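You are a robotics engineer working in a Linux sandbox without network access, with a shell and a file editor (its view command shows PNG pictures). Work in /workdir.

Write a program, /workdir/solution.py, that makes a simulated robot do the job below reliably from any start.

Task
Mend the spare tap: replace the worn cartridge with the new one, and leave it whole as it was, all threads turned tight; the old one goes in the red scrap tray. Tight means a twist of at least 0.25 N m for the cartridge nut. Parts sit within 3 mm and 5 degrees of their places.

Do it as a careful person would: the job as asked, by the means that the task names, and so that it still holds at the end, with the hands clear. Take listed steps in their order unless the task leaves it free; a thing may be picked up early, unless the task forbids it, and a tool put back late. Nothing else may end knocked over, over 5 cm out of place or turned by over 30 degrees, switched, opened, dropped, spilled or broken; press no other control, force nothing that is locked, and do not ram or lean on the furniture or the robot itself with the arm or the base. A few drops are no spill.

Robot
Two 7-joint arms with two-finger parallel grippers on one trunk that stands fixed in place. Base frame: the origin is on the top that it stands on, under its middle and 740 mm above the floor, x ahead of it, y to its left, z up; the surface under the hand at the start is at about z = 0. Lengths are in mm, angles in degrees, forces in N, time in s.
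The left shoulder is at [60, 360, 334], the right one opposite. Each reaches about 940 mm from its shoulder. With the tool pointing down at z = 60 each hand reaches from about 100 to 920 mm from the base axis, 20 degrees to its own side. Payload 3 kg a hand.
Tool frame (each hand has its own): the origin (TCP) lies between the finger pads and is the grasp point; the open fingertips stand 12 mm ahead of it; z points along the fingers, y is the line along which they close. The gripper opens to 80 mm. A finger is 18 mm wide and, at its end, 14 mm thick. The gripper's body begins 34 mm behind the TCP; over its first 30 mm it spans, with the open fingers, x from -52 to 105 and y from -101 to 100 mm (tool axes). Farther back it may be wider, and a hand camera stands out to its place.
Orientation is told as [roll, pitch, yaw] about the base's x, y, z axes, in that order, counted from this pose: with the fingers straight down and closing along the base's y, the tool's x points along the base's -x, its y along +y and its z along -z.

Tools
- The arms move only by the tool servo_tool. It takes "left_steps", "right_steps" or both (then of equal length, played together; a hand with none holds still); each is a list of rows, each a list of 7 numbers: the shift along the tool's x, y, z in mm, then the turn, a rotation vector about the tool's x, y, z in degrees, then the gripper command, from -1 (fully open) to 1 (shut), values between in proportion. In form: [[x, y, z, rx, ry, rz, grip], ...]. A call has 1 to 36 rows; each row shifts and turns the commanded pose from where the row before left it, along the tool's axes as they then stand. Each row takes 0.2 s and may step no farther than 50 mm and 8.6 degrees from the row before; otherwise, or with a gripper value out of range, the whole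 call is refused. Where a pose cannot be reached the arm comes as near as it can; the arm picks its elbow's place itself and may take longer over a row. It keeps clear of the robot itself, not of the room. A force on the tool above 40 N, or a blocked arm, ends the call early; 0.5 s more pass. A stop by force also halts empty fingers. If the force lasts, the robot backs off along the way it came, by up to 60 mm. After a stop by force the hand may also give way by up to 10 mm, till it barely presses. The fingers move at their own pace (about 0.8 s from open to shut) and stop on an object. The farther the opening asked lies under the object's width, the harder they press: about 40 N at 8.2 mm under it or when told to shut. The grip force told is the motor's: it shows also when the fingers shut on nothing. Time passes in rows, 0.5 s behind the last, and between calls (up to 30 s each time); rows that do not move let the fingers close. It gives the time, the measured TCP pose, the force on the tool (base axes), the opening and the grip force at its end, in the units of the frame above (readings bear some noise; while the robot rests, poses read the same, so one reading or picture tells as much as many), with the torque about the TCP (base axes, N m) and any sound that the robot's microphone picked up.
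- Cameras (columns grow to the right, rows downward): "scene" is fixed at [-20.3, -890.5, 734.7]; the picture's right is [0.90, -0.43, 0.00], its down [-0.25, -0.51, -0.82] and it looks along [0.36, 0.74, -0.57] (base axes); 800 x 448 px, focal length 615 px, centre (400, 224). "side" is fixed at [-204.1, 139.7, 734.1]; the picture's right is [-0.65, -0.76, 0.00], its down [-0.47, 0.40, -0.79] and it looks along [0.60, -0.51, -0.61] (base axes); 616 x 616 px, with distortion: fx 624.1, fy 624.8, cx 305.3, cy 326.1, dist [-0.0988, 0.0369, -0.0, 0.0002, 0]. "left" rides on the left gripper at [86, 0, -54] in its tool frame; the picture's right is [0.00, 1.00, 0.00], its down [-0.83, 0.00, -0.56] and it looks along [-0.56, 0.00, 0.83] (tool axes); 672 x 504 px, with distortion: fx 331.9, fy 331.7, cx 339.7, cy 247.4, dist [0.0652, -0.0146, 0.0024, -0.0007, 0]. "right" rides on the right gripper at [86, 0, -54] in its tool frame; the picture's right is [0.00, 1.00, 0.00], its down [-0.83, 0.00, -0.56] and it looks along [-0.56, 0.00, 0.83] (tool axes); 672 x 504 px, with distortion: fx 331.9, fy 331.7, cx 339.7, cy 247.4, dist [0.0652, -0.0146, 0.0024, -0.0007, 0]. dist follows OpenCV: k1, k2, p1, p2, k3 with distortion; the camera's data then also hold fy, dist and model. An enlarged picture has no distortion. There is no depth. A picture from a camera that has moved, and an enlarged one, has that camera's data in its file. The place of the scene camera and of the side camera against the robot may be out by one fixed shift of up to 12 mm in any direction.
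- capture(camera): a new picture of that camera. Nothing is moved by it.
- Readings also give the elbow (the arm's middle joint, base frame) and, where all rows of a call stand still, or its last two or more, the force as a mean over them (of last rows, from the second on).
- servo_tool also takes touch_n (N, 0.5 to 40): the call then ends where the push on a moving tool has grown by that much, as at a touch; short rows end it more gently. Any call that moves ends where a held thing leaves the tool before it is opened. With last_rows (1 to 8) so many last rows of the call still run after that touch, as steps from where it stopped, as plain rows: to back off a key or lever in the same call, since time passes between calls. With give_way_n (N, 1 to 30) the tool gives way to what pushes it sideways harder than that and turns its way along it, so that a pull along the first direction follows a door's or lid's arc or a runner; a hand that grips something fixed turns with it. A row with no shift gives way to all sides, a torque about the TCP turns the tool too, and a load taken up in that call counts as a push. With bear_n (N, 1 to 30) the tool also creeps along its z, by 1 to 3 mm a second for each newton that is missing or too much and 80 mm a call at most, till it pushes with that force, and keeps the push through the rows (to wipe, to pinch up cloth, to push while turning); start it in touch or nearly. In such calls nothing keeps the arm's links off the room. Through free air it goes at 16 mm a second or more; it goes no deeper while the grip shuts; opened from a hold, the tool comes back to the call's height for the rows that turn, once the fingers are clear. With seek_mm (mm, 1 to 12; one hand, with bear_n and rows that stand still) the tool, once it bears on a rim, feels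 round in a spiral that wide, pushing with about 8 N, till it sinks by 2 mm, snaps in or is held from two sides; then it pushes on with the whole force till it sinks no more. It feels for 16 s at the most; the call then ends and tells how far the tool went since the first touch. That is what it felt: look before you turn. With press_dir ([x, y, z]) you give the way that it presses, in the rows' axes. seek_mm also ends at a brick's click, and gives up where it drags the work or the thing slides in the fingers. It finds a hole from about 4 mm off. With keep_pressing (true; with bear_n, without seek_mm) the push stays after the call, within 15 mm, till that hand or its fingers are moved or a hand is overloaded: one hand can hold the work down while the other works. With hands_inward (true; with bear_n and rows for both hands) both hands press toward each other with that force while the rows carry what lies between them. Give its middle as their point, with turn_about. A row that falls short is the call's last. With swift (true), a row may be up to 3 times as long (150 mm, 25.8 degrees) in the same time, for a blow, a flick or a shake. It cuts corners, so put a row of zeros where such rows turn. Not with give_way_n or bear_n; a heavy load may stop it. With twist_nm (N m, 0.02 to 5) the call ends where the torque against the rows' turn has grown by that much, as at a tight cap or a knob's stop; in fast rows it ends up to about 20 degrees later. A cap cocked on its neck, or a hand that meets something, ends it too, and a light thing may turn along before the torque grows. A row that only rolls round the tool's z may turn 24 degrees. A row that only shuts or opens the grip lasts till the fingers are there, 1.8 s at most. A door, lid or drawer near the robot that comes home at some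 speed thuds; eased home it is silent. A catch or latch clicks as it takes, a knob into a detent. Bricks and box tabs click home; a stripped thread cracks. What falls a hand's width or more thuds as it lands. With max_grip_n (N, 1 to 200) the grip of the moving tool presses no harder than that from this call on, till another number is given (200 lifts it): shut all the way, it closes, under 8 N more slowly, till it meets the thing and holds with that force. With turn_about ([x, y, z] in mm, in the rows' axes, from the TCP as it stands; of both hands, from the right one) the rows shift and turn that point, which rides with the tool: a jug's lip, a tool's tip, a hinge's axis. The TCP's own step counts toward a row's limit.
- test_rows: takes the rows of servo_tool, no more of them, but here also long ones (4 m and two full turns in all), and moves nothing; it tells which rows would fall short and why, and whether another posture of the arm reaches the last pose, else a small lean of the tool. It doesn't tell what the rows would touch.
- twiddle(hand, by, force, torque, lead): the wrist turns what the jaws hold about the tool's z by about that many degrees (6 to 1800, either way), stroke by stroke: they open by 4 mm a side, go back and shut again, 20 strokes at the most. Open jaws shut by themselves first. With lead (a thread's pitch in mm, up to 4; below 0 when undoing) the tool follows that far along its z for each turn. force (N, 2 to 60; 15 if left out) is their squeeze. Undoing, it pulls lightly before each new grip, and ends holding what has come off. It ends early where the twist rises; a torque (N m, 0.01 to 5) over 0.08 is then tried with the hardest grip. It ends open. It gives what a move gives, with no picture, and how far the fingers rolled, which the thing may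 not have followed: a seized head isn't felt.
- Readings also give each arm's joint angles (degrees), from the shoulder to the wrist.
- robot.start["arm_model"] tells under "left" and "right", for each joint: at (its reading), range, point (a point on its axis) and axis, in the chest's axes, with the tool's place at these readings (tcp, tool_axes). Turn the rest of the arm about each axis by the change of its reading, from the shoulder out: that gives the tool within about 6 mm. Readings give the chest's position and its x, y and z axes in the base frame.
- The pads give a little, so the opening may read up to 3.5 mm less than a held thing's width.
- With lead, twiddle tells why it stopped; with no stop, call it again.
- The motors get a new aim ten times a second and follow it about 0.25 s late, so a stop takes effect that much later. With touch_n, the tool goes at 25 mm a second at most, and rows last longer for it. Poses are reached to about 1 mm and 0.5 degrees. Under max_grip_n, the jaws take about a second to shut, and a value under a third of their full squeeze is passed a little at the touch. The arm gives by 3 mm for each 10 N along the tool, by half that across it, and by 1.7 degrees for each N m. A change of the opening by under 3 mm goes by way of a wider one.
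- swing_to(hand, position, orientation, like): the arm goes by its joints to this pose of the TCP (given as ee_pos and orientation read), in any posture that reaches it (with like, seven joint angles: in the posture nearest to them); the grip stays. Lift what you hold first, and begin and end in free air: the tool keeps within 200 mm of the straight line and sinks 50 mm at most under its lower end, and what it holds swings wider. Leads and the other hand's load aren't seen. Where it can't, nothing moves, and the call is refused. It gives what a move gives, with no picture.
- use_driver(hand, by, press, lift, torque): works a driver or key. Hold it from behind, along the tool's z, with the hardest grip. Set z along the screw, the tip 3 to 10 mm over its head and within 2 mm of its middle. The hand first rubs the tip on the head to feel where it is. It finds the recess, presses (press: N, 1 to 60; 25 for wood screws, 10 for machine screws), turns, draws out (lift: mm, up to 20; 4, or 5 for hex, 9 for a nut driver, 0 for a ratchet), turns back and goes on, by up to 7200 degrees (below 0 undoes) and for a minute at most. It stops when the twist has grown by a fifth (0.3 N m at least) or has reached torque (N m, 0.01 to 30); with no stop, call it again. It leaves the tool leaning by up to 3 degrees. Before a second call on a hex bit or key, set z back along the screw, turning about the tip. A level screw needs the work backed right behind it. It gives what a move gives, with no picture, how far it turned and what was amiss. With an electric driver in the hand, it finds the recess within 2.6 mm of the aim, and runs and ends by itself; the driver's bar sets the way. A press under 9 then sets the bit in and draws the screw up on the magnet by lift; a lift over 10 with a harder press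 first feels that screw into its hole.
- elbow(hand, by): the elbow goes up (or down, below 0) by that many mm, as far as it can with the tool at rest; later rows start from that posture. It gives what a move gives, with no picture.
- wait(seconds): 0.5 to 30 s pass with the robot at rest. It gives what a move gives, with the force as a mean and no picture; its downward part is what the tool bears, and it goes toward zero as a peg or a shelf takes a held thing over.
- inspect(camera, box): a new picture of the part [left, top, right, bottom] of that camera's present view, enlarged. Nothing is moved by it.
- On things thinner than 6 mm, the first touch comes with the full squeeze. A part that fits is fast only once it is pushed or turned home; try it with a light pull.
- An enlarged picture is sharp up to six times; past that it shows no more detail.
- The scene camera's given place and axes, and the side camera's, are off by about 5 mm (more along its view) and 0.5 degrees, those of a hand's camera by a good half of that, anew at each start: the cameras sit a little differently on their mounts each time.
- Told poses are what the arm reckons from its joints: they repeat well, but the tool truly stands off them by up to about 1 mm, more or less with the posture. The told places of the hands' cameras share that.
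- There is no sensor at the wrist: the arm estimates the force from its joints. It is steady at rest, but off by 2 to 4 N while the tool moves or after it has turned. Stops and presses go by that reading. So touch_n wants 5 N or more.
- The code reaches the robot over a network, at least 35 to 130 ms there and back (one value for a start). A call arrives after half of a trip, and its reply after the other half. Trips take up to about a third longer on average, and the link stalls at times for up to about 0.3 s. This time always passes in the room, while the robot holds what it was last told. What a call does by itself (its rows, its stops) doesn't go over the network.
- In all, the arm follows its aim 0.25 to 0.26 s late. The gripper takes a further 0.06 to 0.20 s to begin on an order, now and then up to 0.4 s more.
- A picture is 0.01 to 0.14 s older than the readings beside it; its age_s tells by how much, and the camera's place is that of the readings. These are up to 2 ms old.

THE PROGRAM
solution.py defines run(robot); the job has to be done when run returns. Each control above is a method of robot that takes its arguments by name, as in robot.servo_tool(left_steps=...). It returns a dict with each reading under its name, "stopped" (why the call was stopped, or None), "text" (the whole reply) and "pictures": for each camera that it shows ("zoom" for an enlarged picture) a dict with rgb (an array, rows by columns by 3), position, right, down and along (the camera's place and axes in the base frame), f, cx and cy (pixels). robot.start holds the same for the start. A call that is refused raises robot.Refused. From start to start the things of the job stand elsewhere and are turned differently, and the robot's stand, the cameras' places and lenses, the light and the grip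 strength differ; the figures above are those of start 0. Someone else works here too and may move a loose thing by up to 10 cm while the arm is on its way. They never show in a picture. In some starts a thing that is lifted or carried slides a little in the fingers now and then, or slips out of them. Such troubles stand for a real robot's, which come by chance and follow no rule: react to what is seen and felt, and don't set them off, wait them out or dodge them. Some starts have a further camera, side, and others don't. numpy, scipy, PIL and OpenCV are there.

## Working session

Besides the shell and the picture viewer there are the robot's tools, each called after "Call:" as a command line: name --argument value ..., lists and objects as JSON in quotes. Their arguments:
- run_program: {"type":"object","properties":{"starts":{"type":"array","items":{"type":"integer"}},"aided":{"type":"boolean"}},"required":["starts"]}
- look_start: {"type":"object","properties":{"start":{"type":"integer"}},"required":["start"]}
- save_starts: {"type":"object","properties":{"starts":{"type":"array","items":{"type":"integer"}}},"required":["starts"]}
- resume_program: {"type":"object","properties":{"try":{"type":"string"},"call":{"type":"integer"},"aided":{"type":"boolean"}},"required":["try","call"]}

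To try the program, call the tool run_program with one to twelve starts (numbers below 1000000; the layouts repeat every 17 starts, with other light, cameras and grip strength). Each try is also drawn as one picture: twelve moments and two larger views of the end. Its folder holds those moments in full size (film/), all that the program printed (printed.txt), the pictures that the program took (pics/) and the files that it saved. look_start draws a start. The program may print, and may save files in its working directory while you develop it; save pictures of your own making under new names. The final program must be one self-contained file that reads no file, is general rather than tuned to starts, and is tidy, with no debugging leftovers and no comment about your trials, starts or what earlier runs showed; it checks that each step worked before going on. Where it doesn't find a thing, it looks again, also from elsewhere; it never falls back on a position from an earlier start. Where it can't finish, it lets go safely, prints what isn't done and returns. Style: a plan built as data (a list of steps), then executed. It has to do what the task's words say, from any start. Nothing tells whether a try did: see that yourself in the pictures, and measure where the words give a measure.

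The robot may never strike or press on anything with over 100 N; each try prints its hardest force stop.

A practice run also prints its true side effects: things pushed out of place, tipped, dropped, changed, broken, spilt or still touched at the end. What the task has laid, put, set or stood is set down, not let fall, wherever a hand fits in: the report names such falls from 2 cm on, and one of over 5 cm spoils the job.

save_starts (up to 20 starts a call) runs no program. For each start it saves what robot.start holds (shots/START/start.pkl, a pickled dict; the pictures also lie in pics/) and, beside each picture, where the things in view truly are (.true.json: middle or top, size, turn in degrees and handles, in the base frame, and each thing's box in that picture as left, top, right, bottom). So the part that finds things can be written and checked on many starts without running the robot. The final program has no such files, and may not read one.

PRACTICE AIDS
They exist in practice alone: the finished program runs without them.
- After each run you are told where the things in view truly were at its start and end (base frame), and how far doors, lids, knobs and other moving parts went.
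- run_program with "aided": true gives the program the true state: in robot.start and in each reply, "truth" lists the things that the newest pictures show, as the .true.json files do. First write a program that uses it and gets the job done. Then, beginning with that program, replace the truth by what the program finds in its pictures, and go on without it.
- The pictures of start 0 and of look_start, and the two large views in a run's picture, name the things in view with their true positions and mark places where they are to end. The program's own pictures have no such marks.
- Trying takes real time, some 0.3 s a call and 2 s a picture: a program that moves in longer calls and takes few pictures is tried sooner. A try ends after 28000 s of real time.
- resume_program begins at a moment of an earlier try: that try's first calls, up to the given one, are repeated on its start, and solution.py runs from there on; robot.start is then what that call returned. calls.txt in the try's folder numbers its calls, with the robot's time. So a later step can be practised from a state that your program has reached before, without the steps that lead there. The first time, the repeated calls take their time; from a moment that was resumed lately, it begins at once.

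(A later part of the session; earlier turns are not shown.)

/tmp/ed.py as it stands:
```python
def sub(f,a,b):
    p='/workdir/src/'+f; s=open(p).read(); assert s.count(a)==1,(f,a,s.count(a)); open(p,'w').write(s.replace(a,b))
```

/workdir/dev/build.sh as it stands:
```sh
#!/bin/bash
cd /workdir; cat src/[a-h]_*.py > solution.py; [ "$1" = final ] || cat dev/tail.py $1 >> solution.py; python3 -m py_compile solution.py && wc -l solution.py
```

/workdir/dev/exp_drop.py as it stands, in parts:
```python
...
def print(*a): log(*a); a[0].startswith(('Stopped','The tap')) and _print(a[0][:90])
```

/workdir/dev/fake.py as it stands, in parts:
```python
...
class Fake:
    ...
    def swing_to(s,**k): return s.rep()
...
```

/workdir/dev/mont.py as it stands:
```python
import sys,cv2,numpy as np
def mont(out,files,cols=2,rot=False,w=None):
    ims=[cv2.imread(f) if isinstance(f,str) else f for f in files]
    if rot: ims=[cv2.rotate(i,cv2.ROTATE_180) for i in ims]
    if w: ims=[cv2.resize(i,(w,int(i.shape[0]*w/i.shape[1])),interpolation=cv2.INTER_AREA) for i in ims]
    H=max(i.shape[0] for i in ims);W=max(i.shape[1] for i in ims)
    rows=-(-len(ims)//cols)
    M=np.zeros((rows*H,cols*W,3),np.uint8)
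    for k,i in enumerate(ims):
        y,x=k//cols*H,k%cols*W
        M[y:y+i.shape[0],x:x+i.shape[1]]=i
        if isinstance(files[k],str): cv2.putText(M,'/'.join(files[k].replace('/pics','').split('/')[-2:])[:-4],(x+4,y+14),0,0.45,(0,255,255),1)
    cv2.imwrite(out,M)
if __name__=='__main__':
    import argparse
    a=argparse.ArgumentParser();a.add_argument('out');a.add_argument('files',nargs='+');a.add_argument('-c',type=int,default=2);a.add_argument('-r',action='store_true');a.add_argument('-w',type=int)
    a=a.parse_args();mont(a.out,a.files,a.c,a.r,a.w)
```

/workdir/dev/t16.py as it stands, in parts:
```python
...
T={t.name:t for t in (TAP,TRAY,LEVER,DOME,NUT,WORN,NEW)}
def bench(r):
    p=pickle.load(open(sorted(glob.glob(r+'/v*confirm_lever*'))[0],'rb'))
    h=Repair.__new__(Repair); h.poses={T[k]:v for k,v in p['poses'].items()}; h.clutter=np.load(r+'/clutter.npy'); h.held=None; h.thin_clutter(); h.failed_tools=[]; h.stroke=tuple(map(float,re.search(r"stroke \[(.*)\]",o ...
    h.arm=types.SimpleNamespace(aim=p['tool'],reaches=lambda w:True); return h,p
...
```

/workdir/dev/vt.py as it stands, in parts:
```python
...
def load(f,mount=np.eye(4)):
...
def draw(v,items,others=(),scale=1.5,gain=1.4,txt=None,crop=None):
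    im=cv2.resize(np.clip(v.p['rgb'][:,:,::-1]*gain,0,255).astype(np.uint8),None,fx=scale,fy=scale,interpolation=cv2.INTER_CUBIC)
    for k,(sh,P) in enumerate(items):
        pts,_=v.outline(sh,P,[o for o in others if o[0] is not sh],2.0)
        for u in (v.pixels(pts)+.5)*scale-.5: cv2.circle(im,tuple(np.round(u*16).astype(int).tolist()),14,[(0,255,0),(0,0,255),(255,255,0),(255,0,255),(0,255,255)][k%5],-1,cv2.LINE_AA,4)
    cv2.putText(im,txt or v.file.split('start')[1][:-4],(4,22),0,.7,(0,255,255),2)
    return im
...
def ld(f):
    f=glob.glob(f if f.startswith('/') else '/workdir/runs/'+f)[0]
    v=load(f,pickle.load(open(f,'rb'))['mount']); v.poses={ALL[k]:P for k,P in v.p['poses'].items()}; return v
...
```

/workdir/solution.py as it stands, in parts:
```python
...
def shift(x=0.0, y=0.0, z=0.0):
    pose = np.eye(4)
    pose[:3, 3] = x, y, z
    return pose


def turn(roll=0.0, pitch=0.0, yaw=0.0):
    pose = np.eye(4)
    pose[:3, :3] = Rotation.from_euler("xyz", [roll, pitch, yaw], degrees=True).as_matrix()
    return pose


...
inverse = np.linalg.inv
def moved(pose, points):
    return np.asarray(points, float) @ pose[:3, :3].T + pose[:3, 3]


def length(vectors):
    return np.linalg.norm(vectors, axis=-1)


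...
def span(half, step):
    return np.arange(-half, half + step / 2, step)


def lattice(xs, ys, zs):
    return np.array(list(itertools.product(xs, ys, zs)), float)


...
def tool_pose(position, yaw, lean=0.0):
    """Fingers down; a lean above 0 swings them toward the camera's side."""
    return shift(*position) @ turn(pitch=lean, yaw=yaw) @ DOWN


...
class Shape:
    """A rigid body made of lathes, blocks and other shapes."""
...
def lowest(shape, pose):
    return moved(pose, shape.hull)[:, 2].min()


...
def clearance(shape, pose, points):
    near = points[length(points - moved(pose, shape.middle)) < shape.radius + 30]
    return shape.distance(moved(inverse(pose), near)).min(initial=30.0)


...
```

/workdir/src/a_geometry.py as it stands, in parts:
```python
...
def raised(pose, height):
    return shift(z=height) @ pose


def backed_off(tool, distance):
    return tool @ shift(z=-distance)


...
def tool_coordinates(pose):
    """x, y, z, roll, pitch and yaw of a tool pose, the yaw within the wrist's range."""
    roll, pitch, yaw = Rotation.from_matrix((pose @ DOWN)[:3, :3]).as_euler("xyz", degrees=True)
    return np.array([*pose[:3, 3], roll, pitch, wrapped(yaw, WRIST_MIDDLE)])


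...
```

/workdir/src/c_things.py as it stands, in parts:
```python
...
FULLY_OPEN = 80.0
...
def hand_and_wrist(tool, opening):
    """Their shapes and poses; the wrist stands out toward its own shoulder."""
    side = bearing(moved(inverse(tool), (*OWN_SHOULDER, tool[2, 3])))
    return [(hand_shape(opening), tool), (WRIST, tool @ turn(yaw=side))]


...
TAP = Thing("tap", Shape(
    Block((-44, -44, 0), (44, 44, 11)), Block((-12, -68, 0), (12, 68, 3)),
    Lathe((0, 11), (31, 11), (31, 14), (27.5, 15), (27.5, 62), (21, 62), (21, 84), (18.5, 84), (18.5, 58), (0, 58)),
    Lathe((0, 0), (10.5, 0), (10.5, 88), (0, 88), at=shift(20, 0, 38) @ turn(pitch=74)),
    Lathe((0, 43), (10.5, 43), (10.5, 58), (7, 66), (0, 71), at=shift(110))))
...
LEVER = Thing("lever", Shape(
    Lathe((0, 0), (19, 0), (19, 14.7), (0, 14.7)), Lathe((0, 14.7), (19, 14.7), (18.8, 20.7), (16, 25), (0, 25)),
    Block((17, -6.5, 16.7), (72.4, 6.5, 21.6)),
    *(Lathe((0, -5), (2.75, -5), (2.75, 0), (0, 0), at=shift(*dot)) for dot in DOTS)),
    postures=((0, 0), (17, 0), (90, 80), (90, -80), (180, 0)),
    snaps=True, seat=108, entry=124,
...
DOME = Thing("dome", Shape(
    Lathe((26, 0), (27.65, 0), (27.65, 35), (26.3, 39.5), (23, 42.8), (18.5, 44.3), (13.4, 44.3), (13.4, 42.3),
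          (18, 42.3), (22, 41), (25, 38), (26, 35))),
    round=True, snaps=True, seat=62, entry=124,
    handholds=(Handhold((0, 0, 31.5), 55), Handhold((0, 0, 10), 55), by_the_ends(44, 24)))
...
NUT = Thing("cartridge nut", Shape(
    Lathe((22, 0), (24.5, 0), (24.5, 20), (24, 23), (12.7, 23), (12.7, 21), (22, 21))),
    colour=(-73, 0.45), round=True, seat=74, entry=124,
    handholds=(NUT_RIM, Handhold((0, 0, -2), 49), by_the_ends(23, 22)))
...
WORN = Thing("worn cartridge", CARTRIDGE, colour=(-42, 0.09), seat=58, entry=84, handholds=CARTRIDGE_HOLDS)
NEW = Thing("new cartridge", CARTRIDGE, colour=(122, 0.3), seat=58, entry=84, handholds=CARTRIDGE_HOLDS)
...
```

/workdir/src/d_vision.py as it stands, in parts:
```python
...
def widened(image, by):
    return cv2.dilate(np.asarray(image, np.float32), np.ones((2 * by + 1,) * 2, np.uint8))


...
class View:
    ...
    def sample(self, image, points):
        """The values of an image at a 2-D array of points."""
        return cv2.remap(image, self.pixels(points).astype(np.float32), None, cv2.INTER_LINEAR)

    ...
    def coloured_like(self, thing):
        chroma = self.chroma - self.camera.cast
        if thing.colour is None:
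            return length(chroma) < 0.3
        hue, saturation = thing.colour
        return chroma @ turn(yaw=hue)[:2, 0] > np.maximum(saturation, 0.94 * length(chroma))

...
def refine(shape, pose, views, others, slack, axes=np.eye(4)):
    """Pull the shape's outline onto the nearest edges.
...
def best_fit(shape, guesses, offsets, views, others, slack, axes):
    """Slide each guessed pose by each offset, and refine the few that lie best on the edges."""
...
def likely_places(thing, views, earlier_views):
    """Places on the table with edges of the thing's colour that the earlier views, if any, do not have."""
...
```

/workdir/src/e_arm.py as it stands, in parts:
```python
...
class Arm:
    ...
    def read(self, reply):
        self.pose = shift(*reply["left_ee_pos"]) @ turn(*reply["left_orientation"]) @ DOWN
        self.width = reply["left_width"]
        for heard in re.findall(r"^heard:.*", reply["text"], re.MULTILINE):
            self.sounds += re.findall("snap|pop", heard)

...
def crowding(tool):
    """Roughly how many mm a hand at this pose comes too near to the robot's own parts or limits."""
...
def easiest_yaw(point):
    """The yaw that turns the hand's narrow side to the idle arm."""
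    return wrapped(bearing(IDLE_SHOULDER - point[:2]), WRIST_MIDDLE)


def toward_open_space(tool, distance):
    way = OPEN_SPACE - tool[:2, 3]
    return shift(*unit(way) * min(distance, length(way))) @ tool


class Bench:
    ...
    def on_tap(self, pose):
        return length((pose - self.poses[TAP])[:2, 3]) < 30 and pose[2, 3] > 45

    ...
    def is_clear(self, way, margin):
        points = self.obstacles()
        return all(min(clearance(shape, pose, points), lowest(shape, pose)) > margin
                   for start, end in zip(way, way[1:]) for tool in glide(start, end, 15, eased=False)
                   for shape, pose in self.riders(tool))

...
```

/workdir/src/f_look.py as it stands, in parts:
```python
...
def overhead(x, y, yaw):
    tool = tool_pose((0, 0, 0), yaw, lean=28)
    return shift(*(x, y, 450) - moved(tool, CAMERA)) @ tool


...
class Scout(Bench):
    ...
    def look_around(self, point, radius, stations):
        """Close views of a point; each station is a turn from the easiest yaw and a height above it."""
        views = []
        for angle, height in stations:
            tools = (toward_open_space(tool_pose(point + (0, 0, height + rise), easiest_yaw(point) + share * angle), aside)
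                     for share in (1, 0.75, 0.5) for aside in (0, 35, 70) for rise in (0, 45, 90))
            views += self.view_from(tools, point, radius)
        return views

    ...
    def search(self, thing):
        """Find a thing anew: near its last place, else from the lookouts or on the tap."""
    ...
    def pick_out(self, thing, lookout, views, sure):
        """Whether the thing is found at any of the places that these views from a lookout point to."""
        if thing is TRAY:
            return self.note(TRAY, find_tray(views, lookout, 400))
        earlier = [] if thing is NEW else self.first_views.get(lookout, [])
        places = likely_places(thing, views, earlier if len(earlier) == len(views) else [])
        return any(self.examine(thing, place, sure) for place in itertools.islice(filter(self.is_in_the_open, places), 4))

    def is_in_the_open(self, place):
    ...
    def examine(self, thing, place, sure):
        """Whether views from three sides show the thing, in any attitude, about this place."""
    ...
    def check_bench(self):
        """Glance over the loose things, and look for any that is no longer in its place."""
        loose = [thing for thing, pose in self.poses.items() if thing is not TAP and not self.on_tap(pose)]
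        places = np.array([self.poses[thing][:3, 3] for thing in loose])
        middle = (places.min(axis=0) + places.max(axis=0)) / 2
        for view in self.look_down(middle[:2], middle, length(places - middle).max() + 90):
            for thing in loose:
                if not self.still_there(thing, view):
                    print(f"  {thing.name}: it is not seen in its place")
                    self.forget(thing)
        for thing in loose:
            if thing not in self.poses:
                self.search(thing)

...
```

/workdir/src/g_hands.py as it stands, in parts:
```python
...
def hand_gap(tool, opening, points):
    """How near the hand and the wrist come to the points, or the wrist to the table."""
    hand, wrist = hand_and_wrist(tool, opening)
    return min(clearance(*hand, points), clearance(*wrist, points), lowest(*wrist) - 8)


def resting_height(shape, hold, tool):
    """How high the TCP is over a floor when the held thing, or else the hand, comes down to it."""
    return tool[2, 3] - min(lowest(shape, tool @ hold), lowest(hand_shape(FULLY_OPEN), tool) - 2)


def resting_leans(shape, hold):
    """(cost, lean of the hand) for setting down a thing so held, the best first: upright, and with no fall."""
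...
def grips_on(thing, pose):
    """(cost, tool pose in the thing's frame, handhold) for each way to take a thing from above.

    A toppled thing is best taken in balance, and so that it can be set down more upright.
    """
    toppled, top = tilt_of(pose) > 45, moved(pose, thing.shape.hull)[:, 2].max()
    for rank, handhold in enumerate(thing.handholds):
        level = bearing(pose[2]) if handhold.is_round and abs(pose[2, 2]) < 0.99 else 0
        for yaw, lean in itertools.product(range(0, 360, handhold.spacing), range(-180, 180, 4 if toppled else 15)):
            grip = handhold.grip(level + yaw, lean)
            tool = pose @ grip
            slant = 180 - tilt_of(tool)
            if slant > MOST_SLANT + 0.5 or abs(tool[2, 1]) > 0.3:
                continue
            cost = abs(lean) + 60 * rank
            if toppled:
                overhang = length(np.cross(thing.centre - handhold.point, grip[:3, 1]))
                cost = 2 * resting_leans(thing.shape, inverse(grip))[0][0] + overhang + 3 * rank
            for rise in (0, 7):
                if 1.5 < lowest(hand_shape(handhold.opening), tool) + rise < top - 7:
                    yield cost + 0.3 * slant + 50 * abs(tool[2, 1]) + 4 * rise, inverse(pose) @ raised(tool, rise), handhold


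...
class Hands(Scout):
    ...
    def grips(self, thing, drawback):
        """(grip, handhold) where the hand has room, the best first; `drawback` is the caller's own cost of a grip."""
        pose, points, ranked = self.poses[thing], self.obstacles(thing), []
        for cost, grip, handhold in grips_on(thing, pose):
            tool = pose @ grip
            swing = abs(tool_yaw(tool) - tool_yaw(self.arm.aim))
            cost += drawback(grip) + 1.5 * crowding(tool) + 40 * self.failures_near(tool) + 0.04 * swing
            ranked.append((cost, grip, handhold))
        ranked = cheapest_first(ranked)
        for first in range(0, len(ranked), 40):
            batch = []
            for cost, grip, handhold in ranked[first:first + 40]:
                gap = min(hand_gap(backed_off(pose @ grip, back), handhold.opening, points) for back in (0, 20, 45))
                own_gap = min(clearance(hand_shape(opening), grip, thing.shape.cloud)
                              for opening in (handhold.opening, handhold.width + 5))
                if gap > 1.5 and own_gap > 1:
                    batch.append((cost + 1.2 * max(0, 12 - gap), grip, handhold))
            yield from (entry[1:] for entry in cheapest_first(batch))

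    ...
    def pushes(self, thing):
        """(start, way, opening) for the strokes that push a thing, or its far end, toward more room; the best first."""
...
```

```bash
cd /workdir; grep -n "picture 4[2-9]\|picture 5[01]" runs/028_start37/log.txt | cut -c1-160; cat > dev/t28.py <<'E'
exec(open('/workdir/dev/vt.py').read())
ims=[]
for k in (42,43,44,45,46,47):
    v=ld('028_start37/v%03d*'%k)
    im=draw(v,[],scale=1.0,gain=1.3)
    ims.append(cv2.resize(im,(640,480)))
cv2.imwrite('/workdir/dev/o37.png',np.vstack([np.hstack(ims[:3]),np.hstack(ims[3:])]))
E
python3 dev/t28.py; awk '/picture 44/,/picture 47/' runs/028_start37/log.txt | grep -v "? fails" | cut -c1-230 | head -40
```

```text
228:   picture 42 examine new cartridge [([337.0, -171.0, 19.0], -7.0, 106)]
230:   picture 43 examine new cartridge [([337.0, -171.0, 19.0], -7.0, 106)]
232:   picture 44 examine new cartridge [([337.0, -171.0, 19.0], -7.0, 106)]
236:   picture 45 confirm new cartridge [([337.0, -171.0, 19.0], -7.0, 106)]
244:   picture 46 hold new cartridge [([205.0, -70.0, 79.0], 79.0, 29)]
255:   picture 47 hold new cartridge [([153.0, -29.0, 77.0], -124.0, 33)]
273:   picture 48 hold new cartridge [([282.0, -138.0, 78.0], -103.0, 30)]
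291:   picture 49 hold new cartridge [([313.0, -148.0, 78.0], -111.0, 30)]
310:   picture 50 hold new cartridge [([247.0, -63.0, 82.0], 49.0, 30)]
321:   picture 51 bench [([255.0, -109.0, 16.0], 64.0, 90)]
   picture 44 examine new cartridge [([337.0, -171.0, 19.0], -7.0, 106)]
   locate new cartridge OK [339.8, -202.2, 26.9] yaw -154.4 tilt 106.5 share 0.86 ev 337 10.5s
    found new cartridge [339.8, -202.2, 26.9] yaw -154.4 tilt 106.5
      . move go_to 12  [331.2, -126.1, 77.4] [0.0, 42.6, 97.2] lag [-3.6, 60.1, -57.6] F [-1.0, -2.0, 0.0] Tz 0.01 w 79.6 0.0 ['clock: 360.2']
   picture 45 confirm new cartridge [([337.0, -171.0, 19.0], -7.0, 106)]
   locate new cartridge OK [339.8, -202.7, 26.9] yaw -154.4 tilt 106.5 share 0.84 ev 112 0.5s
      . fingers grasp 1  [331.2, -126.1, 77.4] [0.0, 42.6, 97.2] lag [0.6, 0.6, 0.3] F [-1.0, -1.0, 0.0] Tz 0.07 w 50.4 0.0 ['clock: 361.9']
      . move grasp 2  [332.8, -140.1, 61.6] [0.0, 42.5, 97.2] lag [2.2, -13.4, -15.5] F [-1.0, -0.0, -1.0] Tz 0.05 w 50.4 0.0 ['clock: 362.9']
      . feel grasp 13 {'touch_n': 9} [336.6, -173.4, 24.9] [0.0, 42.5, 97.2] lag [4.4, -32.8, -37.3] F [1.0, -0.0, 2.0] Tz -0.1 w 50.4 0.1 ['clock: 366.1']
      . fingers shut_on 1  [336.5, -173.2, 26.0] [0.0, 42.5, 97.2] lag [0.3, 1.0, 0.6] F [2.0, -1.0, 1.0] Tz -0.22 w 36.4 30.0 ['clock: 371.7']
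      . move lift 4  [336.2, -173.1, 55.5] [0.2, 42.5, 97.3] lag [-0.0, 1.1, 30.1] F [1.0, -0.0, -2.0] Tz -0.24 w 36.4 30.5 ['clock: 373.1']
      . move go_to 21  [211.7, -74.8, 77.4] [0.1, -36.0, 137.2] lag [-124.5, 99.2, 22.0] F [4.0, -0.0, -2.0] Tz 0.14 w 36.4 29.9 ['clock: 379.1']
   picture 46 hold new cartridge [([205.0, -70.0, 79.0], 79.0, 29)]
   locate new cartridge OK [214.4, -79.4, 49.6] yaw 177.2 tilt 27.9 share 0.77 ev 83 0.6s
   hold new cartridge [-22.5, 1.5, -18.6] yaw 58.7 tilt 64.0
      . move set_down 4  [213.5, -77.3, 55.8] [-0.6, -36.0, 137.6] lag [2.2, -2.1, -22.1] F [5.0, -1.0, 21.0] Tz 0.07 w 36.8 29.7 ['clock: 381.2']
      . feel set_down 5 {'touch_n': 7} [212.4, -75.5, 51.7] [-0.2, -36.1, 137.2] lag [1.0, -0.2, 2.0] F [-2.0, -0.0, -2.0] Tz -0.04 w 36.8 29.8 ['clock: 382.4', 'stopped in row 3 (left hand): the force on the tool changed by as mu
      . feel set_down 5 {'touch_n': 7} [212.0, -75.3, 50.6] [-0.1, -35.7, 137.1] lag [0.6, -0.0, -1.1] F [1.0, 1.0, 0.0] Tz -0.03 w 36.8 29.6 ['clock: 383.6', 'stopped in row 3 (left hand): the force on the tool changed by as much
      . feel set_down 5 {'touch_n': 7} [212.0, -75.3, 50.6] [-0.1, -35.8, 137.1] lag [0.6, -0.0, -0.0] F [-0.0, -1.0, 2.0] Tz -0.05 w 36.8 30.5 ['clock: 384.6', 'stopped in row 2 (left hand): the force on the tool changed by as mu
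  new cartridge: something is in its way
      . recover persist 3  [212.0, -75.3, 50.6] [-0.1, -35.8, 137.1] lag [0.6, -0.0, -0.0] F [-0.0, -1.0, 2.0] Tz -0.06 w 36.8 30.0 ['clock: 385.8']
      . move recover 11  [211.0, -74.3, 174.7] [0.0, -35.8, 137.1] lag [-0.4, 1.0, 124.1] F [0.0, -0.0, -1.0] Tz -0.02 w 36.8 30.3 ['clock: 388.5']
      . move go_to 36  [149.8, -22.6, 75.5] [0.3, -31.8, -63.2] lag [-61.3, 52.0, -99.3] F [-1.0, -1.0, 2.0] Tz 0.27 w 36.4 30.1 ['clock: 401.4']
   picture 47 hold new cartridge [([153.0, -29.0, 77.0], -124.0, 33)]
```

View /workdir/dev/o37.png

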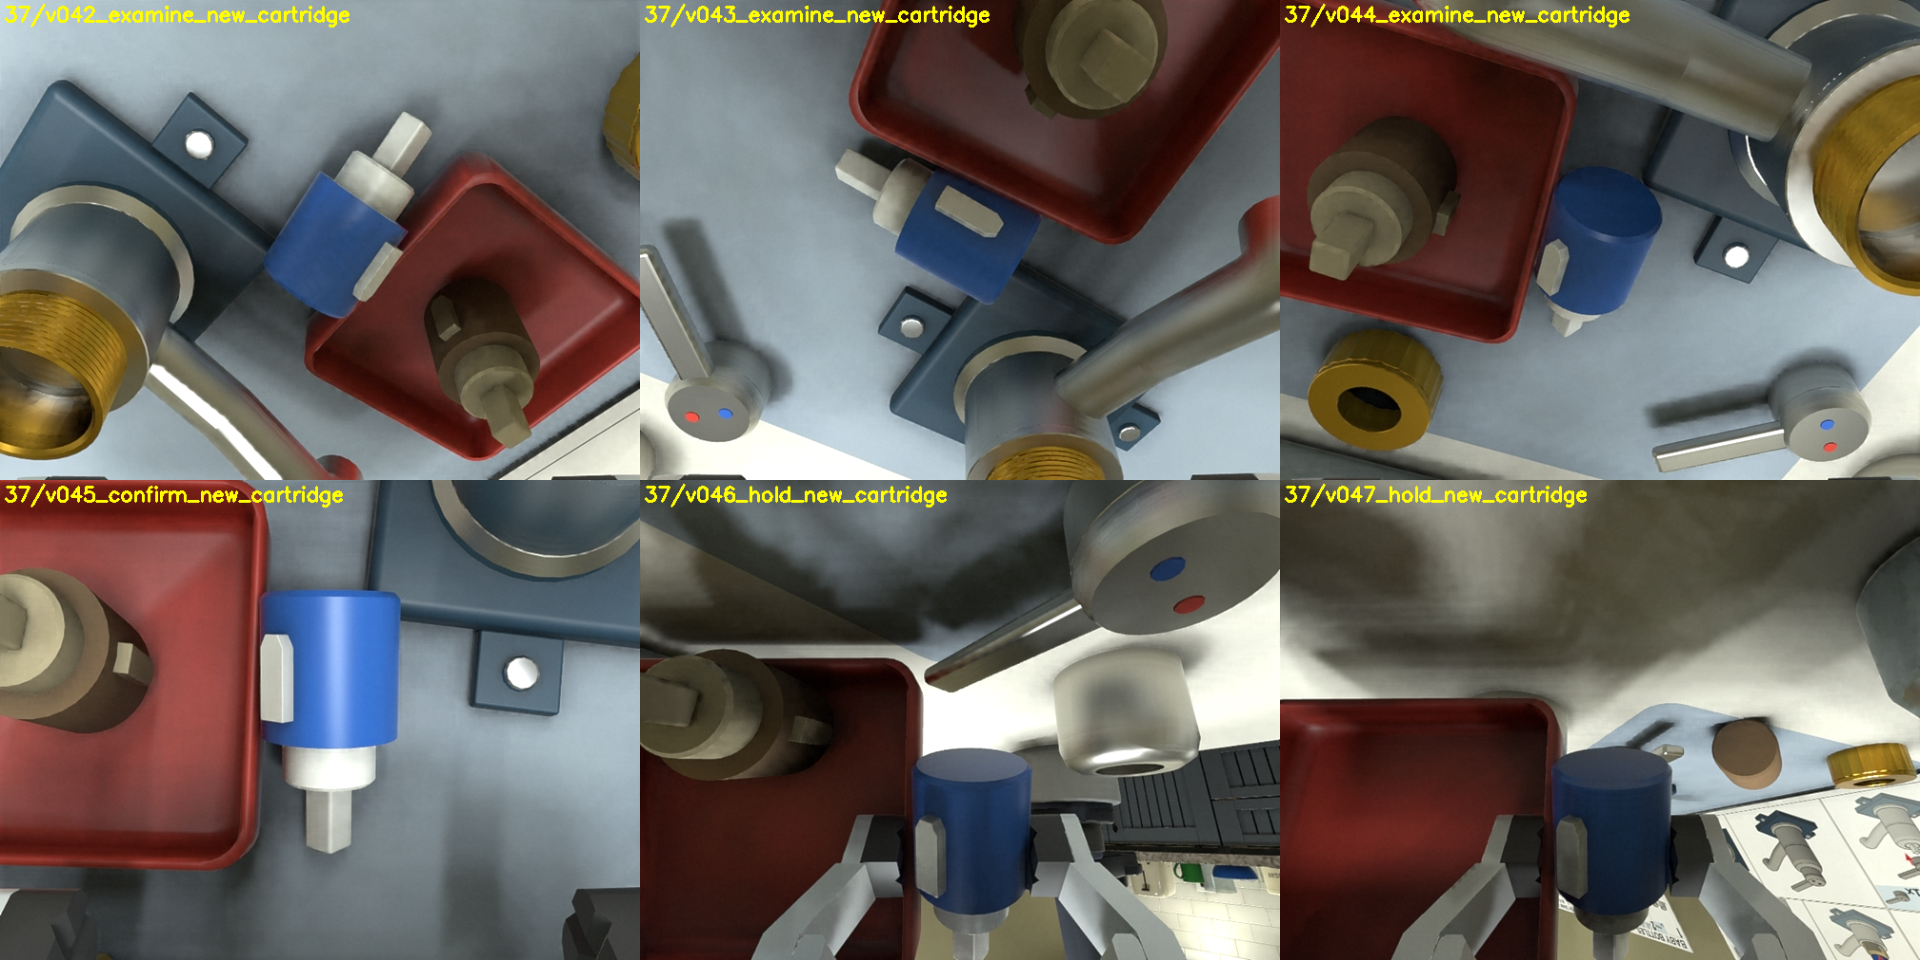

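```bash
cd /workdir; cp -r src src_028; cat dev/t27.py; cat dev/ed.py
```

```text
import sys; sys.path.insert(0,'/workdir/dev')
from t26 import *
for i,(t,att,L) in enumerate(cases(int(sys.argv[1]))):
    if i%2!=int(sys.argv[2]): continue
    t0=time.time(); out=''; bad=[]
    for h in L:
        p0=(moved(h.poses[t],t.shape.middle)-h.poses[TAP][:3,3])[:2].round().astype(int).tolist()
        for k in range(5):
            if grip_for(h,t): out+=str(k); break
            r=next((r for r in h.pushes(t) if h.is_clear([raised(backed_off(r[0],HOVER),45),backed_off(r[0],HOVER)],3)),None)
            if r is None: out+='-' if k==0 else '='; bad.append(p0); break
            h.poses[t]=shift(*r[1]-5*unit(r[1]))@h.poses[t]
        else: out+='x'; bad.append(p0)
    print(t.name,att,out,'%.0fs'%(time.time()-t0),bad,flush=True)
def sub(f,a,b):
    p='/workdir/src/'+f; s=open(p).read(); assert s.count(a)==1,(f,a,s.count(a)); open(p,'w').write(s.replace(a,b))
```

```bash
cd /workdir; cat dev/t26.py
```

```text
import sys; sys.path.insert(0,'/workdir/dev')
from t16 import *
rng=np.random.default_rng(1)
RUNS=sorted(glob.glob('/workdir/runs/024*'))
def sample(h,t,att):
    tap=h.poses[TAP][:2,3]
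    while 1:
        P=settled(t.shape,shift(*tap+rng.uniform(-170,170,2))@turn(pitch=att[0],yaw=rng.uniform(0,360))@turn(yaw=att[1]),0)
        pts=moved(P,t.shape.cloud); m=moved(P,t.shape.middle)
        gap=min(s.distance(moved(inverse(A),pts)).min() for s,A in h.bodies())
        if 0<gap<15 and clearance(t.shape,P,h.clutter)>3 and length(m[:2]-IDLE_SHOULDER)>140 and m[1]>tap[1]-200: return P
def cases(n):
    for t,att in ((LEVER,(0,0)),(LEVER,(180,0)),(LEVER,(90,80)),(DOME,(0,0)),(DOME,(90,0)),(NUT,(0,0)),(NUT,(180,0)),(NEW,(90,37))):
        L=[]
        for k in range(n):
            h,p=bench(RUNS[k%len(RUNS)])
            for u in (LEVER,DOME,NUT,WORN):
                h.poses[u]=h.seat_of(u)
            for u in (LEVER,DOME,NUT,WORN,NEW):
                h.poses.pop(u,None)
                if u is t: break
            h.poses[t]=sample(h,t,att); h.held=None; L.append(h)
        yield t,att,L
def grip_for(h,t):
    P=h.poses[t]
    for g,hh in h.grips(t,lambda g:0):
        T=P@g; H=backed_off(T,HOVER)
        if crowding(T)<10 and h.is_clear([raised(H,45),H],3): return g,hh
if __name__=='__main__':
  for t,att,L in cases(int(sys.argv[1])):
    t0=time.time(); R=[grip_for(h,t) for h in L]
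    print(t.name,att,'no grip %d/%d'%(sum(r is None for r in R),len(L)),''.join('-' if r is None else str(t.handholds.index(r[1])) for r in R),'%.0fs'%(time.time()-t0),[(moved(h.poses[t],t.shape.middle)-h.poses[TAP][:3,3])[:2].round().astype(int).tolist() for h,r in zip(L,R) if r is None],flush=True)
```

```bash
cd /workdir; cat > /tmp/e.py <<'E'
exec(open('/workdir/dev/ed.py').read())
sub('g_hands.py','''                gap = min(hand_gap(backed_off(pose @ grip, back), handhold.opening, points) for back in (0, 20, 45))
''','''                stages = [(45, handhold.opening), (20, handhold.opening), (0, handhold.opening), (0, handhold.width)]
                gap = min(hand_gap(backed_off(pose @ grip, back), opening, points) for back, opening in stages)
''')
E
python3 /tmp/e.py; sed -n 1,40p dev/t16.py
```

```text
import glob,pickle,sys,types,time
src=''.join(open(f).read() for f in sorted(glob.glob('/workdir/src/[a-h]_*.py')))
exec(compile(src,'src','exec'))
np.set_printoptions(precision=0,suppress=True,linewidth=180)
T={t.name:t for t in (TAP,TRAY,LEVER,DOME,NUT,WORN,NEW)}
def bench(r):
    p=pickle.load(open(sorted(glob.glob(r+'/v*confirm_lever*'))[0],'rb'))
    h=Repair.__new__(Repair); h.poses={T[k]:v for k,v in p['poses'].items()}; h.clutter=np.load(r+'/clutter.npy'); h.held=None; h.thin_clutter(); h.failed_tools=[]; h.stroke=tuple(map(float,re.search(r"stroke \[(.*)\]",open(r+"/log.txt").read()+"stroke [-250 -30]")[1].split()))
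    h.arm=types.SimpleNamespace(aim=p['tool'],reaches=lambda w:True); return h,p
if __name__=='__main__':
  for r in sorted(glob.glob('/workdir/runs/'+sys.argv[1])):
    h,p=bench(r); out=[]; t0=time.time()
    for t in (LEVER,DOME,NUT,WORN):
        P=h.poses.pop(t); h.held=t; h.handhold=t.handholds[0]; h.hold=inverse(tool_pose(moved(P,h.handhold.point),tool_yaw(p['tool'])))@P
        sp,fl=(h.free_spots(),0.) if t is not WORN else ([(0,h.poses[TRAY][:2,3])],4.)
        t1=time.time(); tool=next(h.resting_tools(sp,fl),None)
        if tool is None: out.append(t.name+' NONE'); break
        out.append('%s gap %d %.0fs'%(tool_coordinates(tool)[[0,1,4,5]]-(0,0,0,tool_yaw(p['tool'])),clearance(hand_shape(h.handhold.opening),tool,h.obstacles()),time.time()-t1)); h.poses[t]=tool@h.hold
    else:
      h.held=None
      for t in (NEW,NUT,DOME,LEVER):
        g,h.handhold=next(h.grips(t,lambda g:0),None); out.append('l%d/%d'%(180-tilt_of(g)+.1,h.handhold.width))
        P=h.poses.pop(t); h.held,h.hold=t,inverse(g); out.append('' if next(h.resting_tools(h.free_spots(),0.),None) is not None else 'NOREST'); h.held=None; h.poses[t]=h.seat_of(t)
    print(r[-2:],*out,flush=True)
```

```bash
cd /workdir; cat > dev/t29.py <<'E'
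import sys; sys.path.insert(0,'/workdir/dev')
from t26 import *
h,p=bench('/workdir/runs/028_start37')
for t in (LEVER,DOME,WORN):
    g,hh=next(h.grips(t,lambda g:0)); print(t.name,hh,tool_coordinates(h.poses[t]@g)); h.poses.pop(t)
    if t is DOME: h.poses.pop(NUT)
p=pickle.load(open(glob.glob('/workdir/runs/028_start37/v045*')[0],'rb'))
h.poses={T[k]:v for k,v in p['poses'].items()}
t0=time.time()
for g,hh in itertools.islice(h.grips(NEW,lambda g:0),8):
    tl=h.poses[NEW]@g; print(hh,tool_coordinates(tl),h.is_clear([raised(backed_off(tl,70),45),backed_off(tl,70)],3),crowding(tl),time.time()-t0)
for r in itertools.islice(h.pushes(NEW),3): print(tool_coordinates(r[0]),r[1:],time.time()-t0)
E
python3 dev/t29.py
```

```text
lever Handhold(point=(0, 0, 16), width=38, spacing=15, endwise=False, short_by=0.0) [ 285. -250.  124.   -0.   -0.  -45.]
dome Handhold(point=(0, 0, 31.5), width=55, spacing=15, endwise=False, short_by=0.0) [ 285. -250.   94.   -0.   -0.  -45.]
worn cartridge Handhold(point=(0, 0, 62), width=9, spacing=90, endwise=False, short_by=0.0) [ 285. -250.  120.    0.    0.    0.]
[ 330. -167.   40.    0.   -0. -120.] (array([-52.,  30.,   0.]), 80.0) 5.961436033248901
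[ 394. -150.   40.    0.   -0. -210.] (array([-52.,  30.,   0.]), 80.0) 6.012462139129639
[ 390. -147.   43.    0.   25. -210.] (array([-52.,  30.,   0.]), 80.0) 6.148629903793335
```

```bash
cd /workdir; dev/build.sh final; python3 -m pyflakes solution.py 2>&1 | head; awk 'length>120{print FILENAME":"FNR": "length}' src/*.py | wc -l; awk 'length>120{print FNR": "$0}' solution.py | cut -c1-170; python3 - <<'E'
import ast,re,collections
s=open('/workdir/solution.py').read(); t=ast.parse(s)
names=set()
for n in ast.walk(t):
    if isinstance(n,(ast.FunctionDef,ast.ClassDef)): names.add(n.name)
    if isinstance(n,ast.Name) and isinstance(n.ctx,ast.Store): names.add(n.id)
    if isinstance(n,ast.Attribute) and isinstance(n.ctx,ast.Store): names.add(n.attr)
    if isinstance(n,ast.alias): names.add(n.asname or n.name)
print([n for n in names if len(re.findall(r'\b%s\b'%n,s))<2])
E
```

```text
1685 solution.py
python3.13: No module named pyflakes
20
344:         return backed_off(shift(*self.point) @ turn(roll=90 * self.endwise) @ tool_pose((0, 0, 0), yaw, lean), self.short_by)
644:                 total += np.einsum("opc,cp->o", view.sample(edges, offsets[:, None] + points), [v * v - u * u, -2 * u * v])
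661:         fit = best_fit(thing.shape, spins, lattice(*[span(1.5, 1.5)] * 3) * np.sign(slack[:3]), views, others, slack, axes)
685:         edges = view.sample(widened(length(view.edges) > 0.4, 1) * widened(view.coloured_like(thing), 1) * view.free, grid)
782:         error = [*(self.pose - self.aim)[:3, 3], *Rotation.from_matrix((self.pose @ inverse(self.aim))[:3, :3]).as_rotvec()]
921:         for tool in itertools.islice((tool for tool in tools if crowding(tool) < 10 and self.is_clear([tool, tool], 20)), 8):
934:         tools = (toward_open_space(overhead(*place, yaw), aside) for aside in (0, 60, 120, 200) for yaw in (-45, -90, 0))
941:             tools = (toward_open_space(tool_pose(point + (0, 0, height + rise), easiest_yaw(point) + share * angle), aside)
957:                 found.append((np.median([refine(whole, pose, [view], [], (3, 3, 3, 0, 0, 8)).share for view in views]), pose))
1024:         return any(self.examine(thing, place, sure) for place in itertools.islice(filter(self.is_in_the_open, places), 4))
1170:                     yield cost + 0.3 * slant + 50 * abs(tool[2, 1]) + 4 * rise, inverse(pose) @ raised(tool, rise), handhold
1174:     """(tool pose, opening) with a fingertip just behind a body's points, to push the target among them along the way."""
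1176:     for height, lean, opening, yaw in itertools.product(heights, (0, 25, -25, 50, -50), (FULLY_OPEN, 0), (90, -90, 0, 180)):
1258:             ranked += [(weight * (cost - costs[0]), target, way) for cost, way in zip(costs, ways) if cost < costs[0] - 2]
1315:         usable = (room > 32) & (spots[:, 0] > 45) & (to_trunk > 125) & (to_idle_arm > 200) & (abs(to_own_arm - 550) < 228)
1316:         strain = np.maximum(0, [260 - to_idle_arm, 200 - to_trunk, 130 - spots[:, 0], 2 * (to_own_arm - 720)]).sum(axis=0)
1346:             tool = shift(*spot) @ shift(*-moved(tool @ self.hold, foot)[:2], resting_height(thing.shape, self.hold, tool)) @ tool
1349:                     and all(clearance(shape, raised(pose, rise), points) > margin for rise in (0, 35) for shape, pose in riders)):
1443:             reply = self.robot.swing_to(hand="right", position=position.tolist(), orientation=[0, 0, away], like=posture)
1536:         stack = Shape(*(Shape(part.shape, at=pose) for part, pose in self.poses.items() if part is TAP or self.on_tap(pose)))
['run']
```

```bash
cd /workdir; cat > /tmp/e.py <<'E'
exec(open('/workdir/dev/ed.py').read())
sub('c_things.py','''        return backed_off(shift(*self.point) @ turn(roll=90 * self.endwise) @ tool_pose((0, 0, 0), yaw, lean), self.short_by)
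''','''        tool = shift(*self.point) @ turn(roll=90 * self.endwise) @ tool_pose((0, 0, 0), yaw, lean)
        return backed_off(tool, self.short_by)
''')
sub('d_vision.py','''                total += np.einsum("opc,cp->o", view.sample(edges, offsets[:, None] + points), [v * v - u * u, -2 * u * v])
''','''                expected = [v * v - u * u, -2 * u * v]
                total += np.einsum("opc,cp->o", view.sample(edges, offsets[:, None] + points), expected)
''')
sub('d_vision.py','''        fit = best_fit(thing.shape, spins, lattice(*[span(1.5, 1.5)] * 3) * np.sign(slack[:3]), views, others, slack, axes)
''','''        nudges = lattice(*[span(1.5, 1.5)] * 3) * np.sign(slack[:3])
        fit = best_fit(thing.shape, spins, nudges, views, others, slack, axes)
''')
sub('d_vision.py','''        edges = view.sample(widened(length(view.edges) > 0.4, 1) * widened(view.coloured_like(thing), 1) * view.free, grid)
''','''        coloured = widened(view.coloured_like(thing), 1) * view.free
        edges = view.sample(widened(length(view.edges) > 0.4, 1) * coloured, grid)
''')
sub('e_arm.py','''        error = [*(self.pose - self.aim)[:3, 3], *Rotation.from_matrix((self.pose @ inverse(self.aim))[:3, :3]).as_rotvec()]
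''','''        twist = Rotation.from_matrix((self.pose @ inverse(self.aim))[:3, :3]).as_rotvec()
        error = [*(self.pose - self.aim)[:3, 3], *twist]
''')
sub('f_look.py','''        for tool in itertools.islice((tool for tool in tools if crowding(tool) < 10 and self.is_clear([tool, tool], 20)), 8):
''','''        roomy = (tool for tool in tools if crowding(tool) < 10 and self.is_clear([tool, tool], 20))
        for tool in itertools.islice(roomy, 8):
''')
sub('f_look.py','''        tools = (toward_open_space(overhead(*place, yaw), aside) for aside in (0, 60, 120, 200) for yaw in (-45, -90, 0))
''','''        tools = (toward_open_space(overhead(*place, yaw), aside)
                 for aside in (0, 60, 120, 200) for yaw in (-45, -90, 0))
''')
sub('f_look.py','''        views = []
        for angle, height in stations:
            tools = (toward_open_space(tool_pose(point + (0, 0, height + rise), easiest_yaw(point) + share * angle), aside)
''','''        views, easiest = [], easiest_yaw(point)
        for angle, height in stations:
            tools = (toward_open_space(tool_pose(point + (0, 0, height + rise), easiest + share * angle), aside)
''')
sub('f_look.py','''                found.append((np.median([refine(whole, pose, [view], [], (3, 3, 3, 0, 0, 8)).share for view in views]), pose))
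''','''                shares = [refine(whole, pose, [view], [], (3, 3, 3, 0, 0, 8)).share for view in views]
                found.append((np.median(shares), pose))
''')
sub('f_look.py','''        places = likely_places(thing, views, earlier if len(earlier) == len(views) else [])
        return any(self.examine(thing, place, sure) for place in itertools.islice(filter(self.is_in_the_open, places), 4))
''','''        places = filter(self.is_in_the_open, likely_places(thing, views, earlier if len(earlier) == len(views) else []))
        return any(self.examine(thing, place, sure) for place in itertools.islice(places, 4))
''')
sub('f_look.py','''        for thing in loose:
            if thing not in self.poses:
                self.search(thing)
''','''        for thing in list(self.last_places):
            if thing not in self.poses:
                self.search(thing)
''')
sub('g_hands.py','''                cost = 2 * resting_leans(thing.shape, inverse(grip))[0][0] + overhang + 3 * rank
''','''                cost = 2 * resting_leans(thing.shape, inverse(grip))[0][0] + overhang + 3 * rank
            cost += 0.3 * slant + 50 * abs(tool[2, 1])
''')
sub('g_hands.py','''yield cost + 0.3 * slant + 50 * abs(tool[2, 1]) + 4 * rise,''','''yield cost + 4 * rise,''')
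sub('g_hands.py','''    """(tool pose, opening) with a fingertip just behind a body's points, to push the target among them along the way."""
''','''    """(tool pose, opening) with a fingertip just behind a body's points, to push its target point along the way."""
''')
sub('g_hands.py','''    for height, lean, opening, yaw in itertools.product(heights, (0, 25, -25, 50, -50), (FULLY_OPEN, 0), (90, -90, 0, 180)):
''','''    leans, yaws = (0, 25, -25, 50, -50), (90, -90, 0, 180)
    for height, lean, opening, yaw in itertools.product(heights, leans, (FULLY_OPEN, 0), yaws):
''')
sub('g_hands.py','''            ranked += [(weight * (cost - costs[0]), target, way) for cost, way in zip(costs, ways) if cost < costs[0] - 2]
''','''            ranked += [(weight * change, target, way) for change, way in zip(costs - costs[0], ways) if change < -2]
''')
sub('g_hands.py','''        usable = (room > 32) & (spots[:, 0] > 45) & (to_trunk > 125) & (to_idle_arm > 200) & (abs(to_own_arm - 550) < 228)
        strain = np.maximum(0, [260 - to_idle_arm, 200 - to_trunk, 130 - spots[:, 0], 2 * (to_own_arm - 720)]).sum(axis=0)
        return 0.08 * length(spots - self.poses[TAP][:2, 3]) + 0.3 * strain - np.minimum(room, 70), usable
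''','''        in_reach = (spots[:, 0] > 45) & (to_trunk > 125) & (to_idle_arm > 200) & (abs(to_own_arm - 550) < 228)
        strains = np.maximum(0, [260 - to_idle_arm, 200 - to_trunk, 130 - spots[:, 0], 2 * (to_own_arm - 720)])
        costs = 0.08 * length(spots - self.poses[TAP][:2, 3]) + 0.3 * strains.sum(axis=0) - np.minimum(room, 70)
        return costs, in_reach & (room > 32)
''')
sub('g_hands.py','''            tool = shift(*spot) @ shift(*-moved(tool @ self.hold, foot)[:2], resting_height(thing.shape, self.hold, tool)) @ tool
            riders = [(thing.shape, tool @ self.hold), *hand_and_wrist(tool, self.handhold.opening)]
            if (crowding(tool) < 10 and lowest(*riders[-1]) > 10
                    and all(clearance(shape, raised(pose, rise), points) > margin for rise in (0, 35) for shape, pose in riders)):
''','''            height = resting_height(thing.shape, self.hold, tool)
            tool = shift(*spot) @ shift(*-moved(tool @ self.hold, foot)[:2], height) @ tool
            riders = [(thing.shape, tool @ self.hold), *hand_and_wrist(tool, self.handhold.opening)]
            gaps = (clearance(shape, raised(pose, rise), points) for rise in (0, 35) for shape, pose in riders)
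            if crowding(tool) < 10 and lowest(*riders[-1]) > 10 and all(gap > margin for gap in gaps):
''')
sub('h_job.py','''            reply = self.robot.swing_to(hand="right", position=position.tolist(), orientation=[0, 0, away], like=posture)
''','''            reply = self.robot.swing_to(hand="right", position=position.tolist(), orientation=[0, 0, away],
                                        like=posture)
''')
sub('h_job.py','''        stack = Shape(*(Shape(part.shape, at=pose) for part, pose in self.poses.items() if part is TAP or self.on_tap(pose)))
        fit = refine(stack, np.eye(4), [view], [], (0.6, 0.6, 0, 0, 0, 0))
''','''        stack = [Shape(part.shape, at=pose) for part, pose in self.poses.items() if part is TAP or self.on_tap(pose)]
        fit = refine(Shape(*stack), np.eye(4), [view], [], (0.6, 0.6, 0, 0, 0, 0))
''')
E
python3 /tmp/e.py; dev/build.sh final; awk 'length>120{print FNR": "$0}' solution.py
```

```text
1698 solution.py
```

```bash
cd /workdir; cat > /tmp/e.py <<'E'
exec(open('/workdir/dev/ed.py').read())
sub('h_job.py','''                    if thing not in self.poses:
                        self.search(thing)
''','')
sub('f_look.py','''"""Glance over the loose things, and look for any that is no longer in its place."""''','''"""Glance over the loose things, and look for any that is lost or no longer in its place."""''')
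E
python3 /tmp/e.py; dev/build.sh; df -h /workdir | tail -1; du -sh runs
```

```text
1754 solution.py
/dev/vda        252G  8.2G   74G  11% /
6.7G	runs
```

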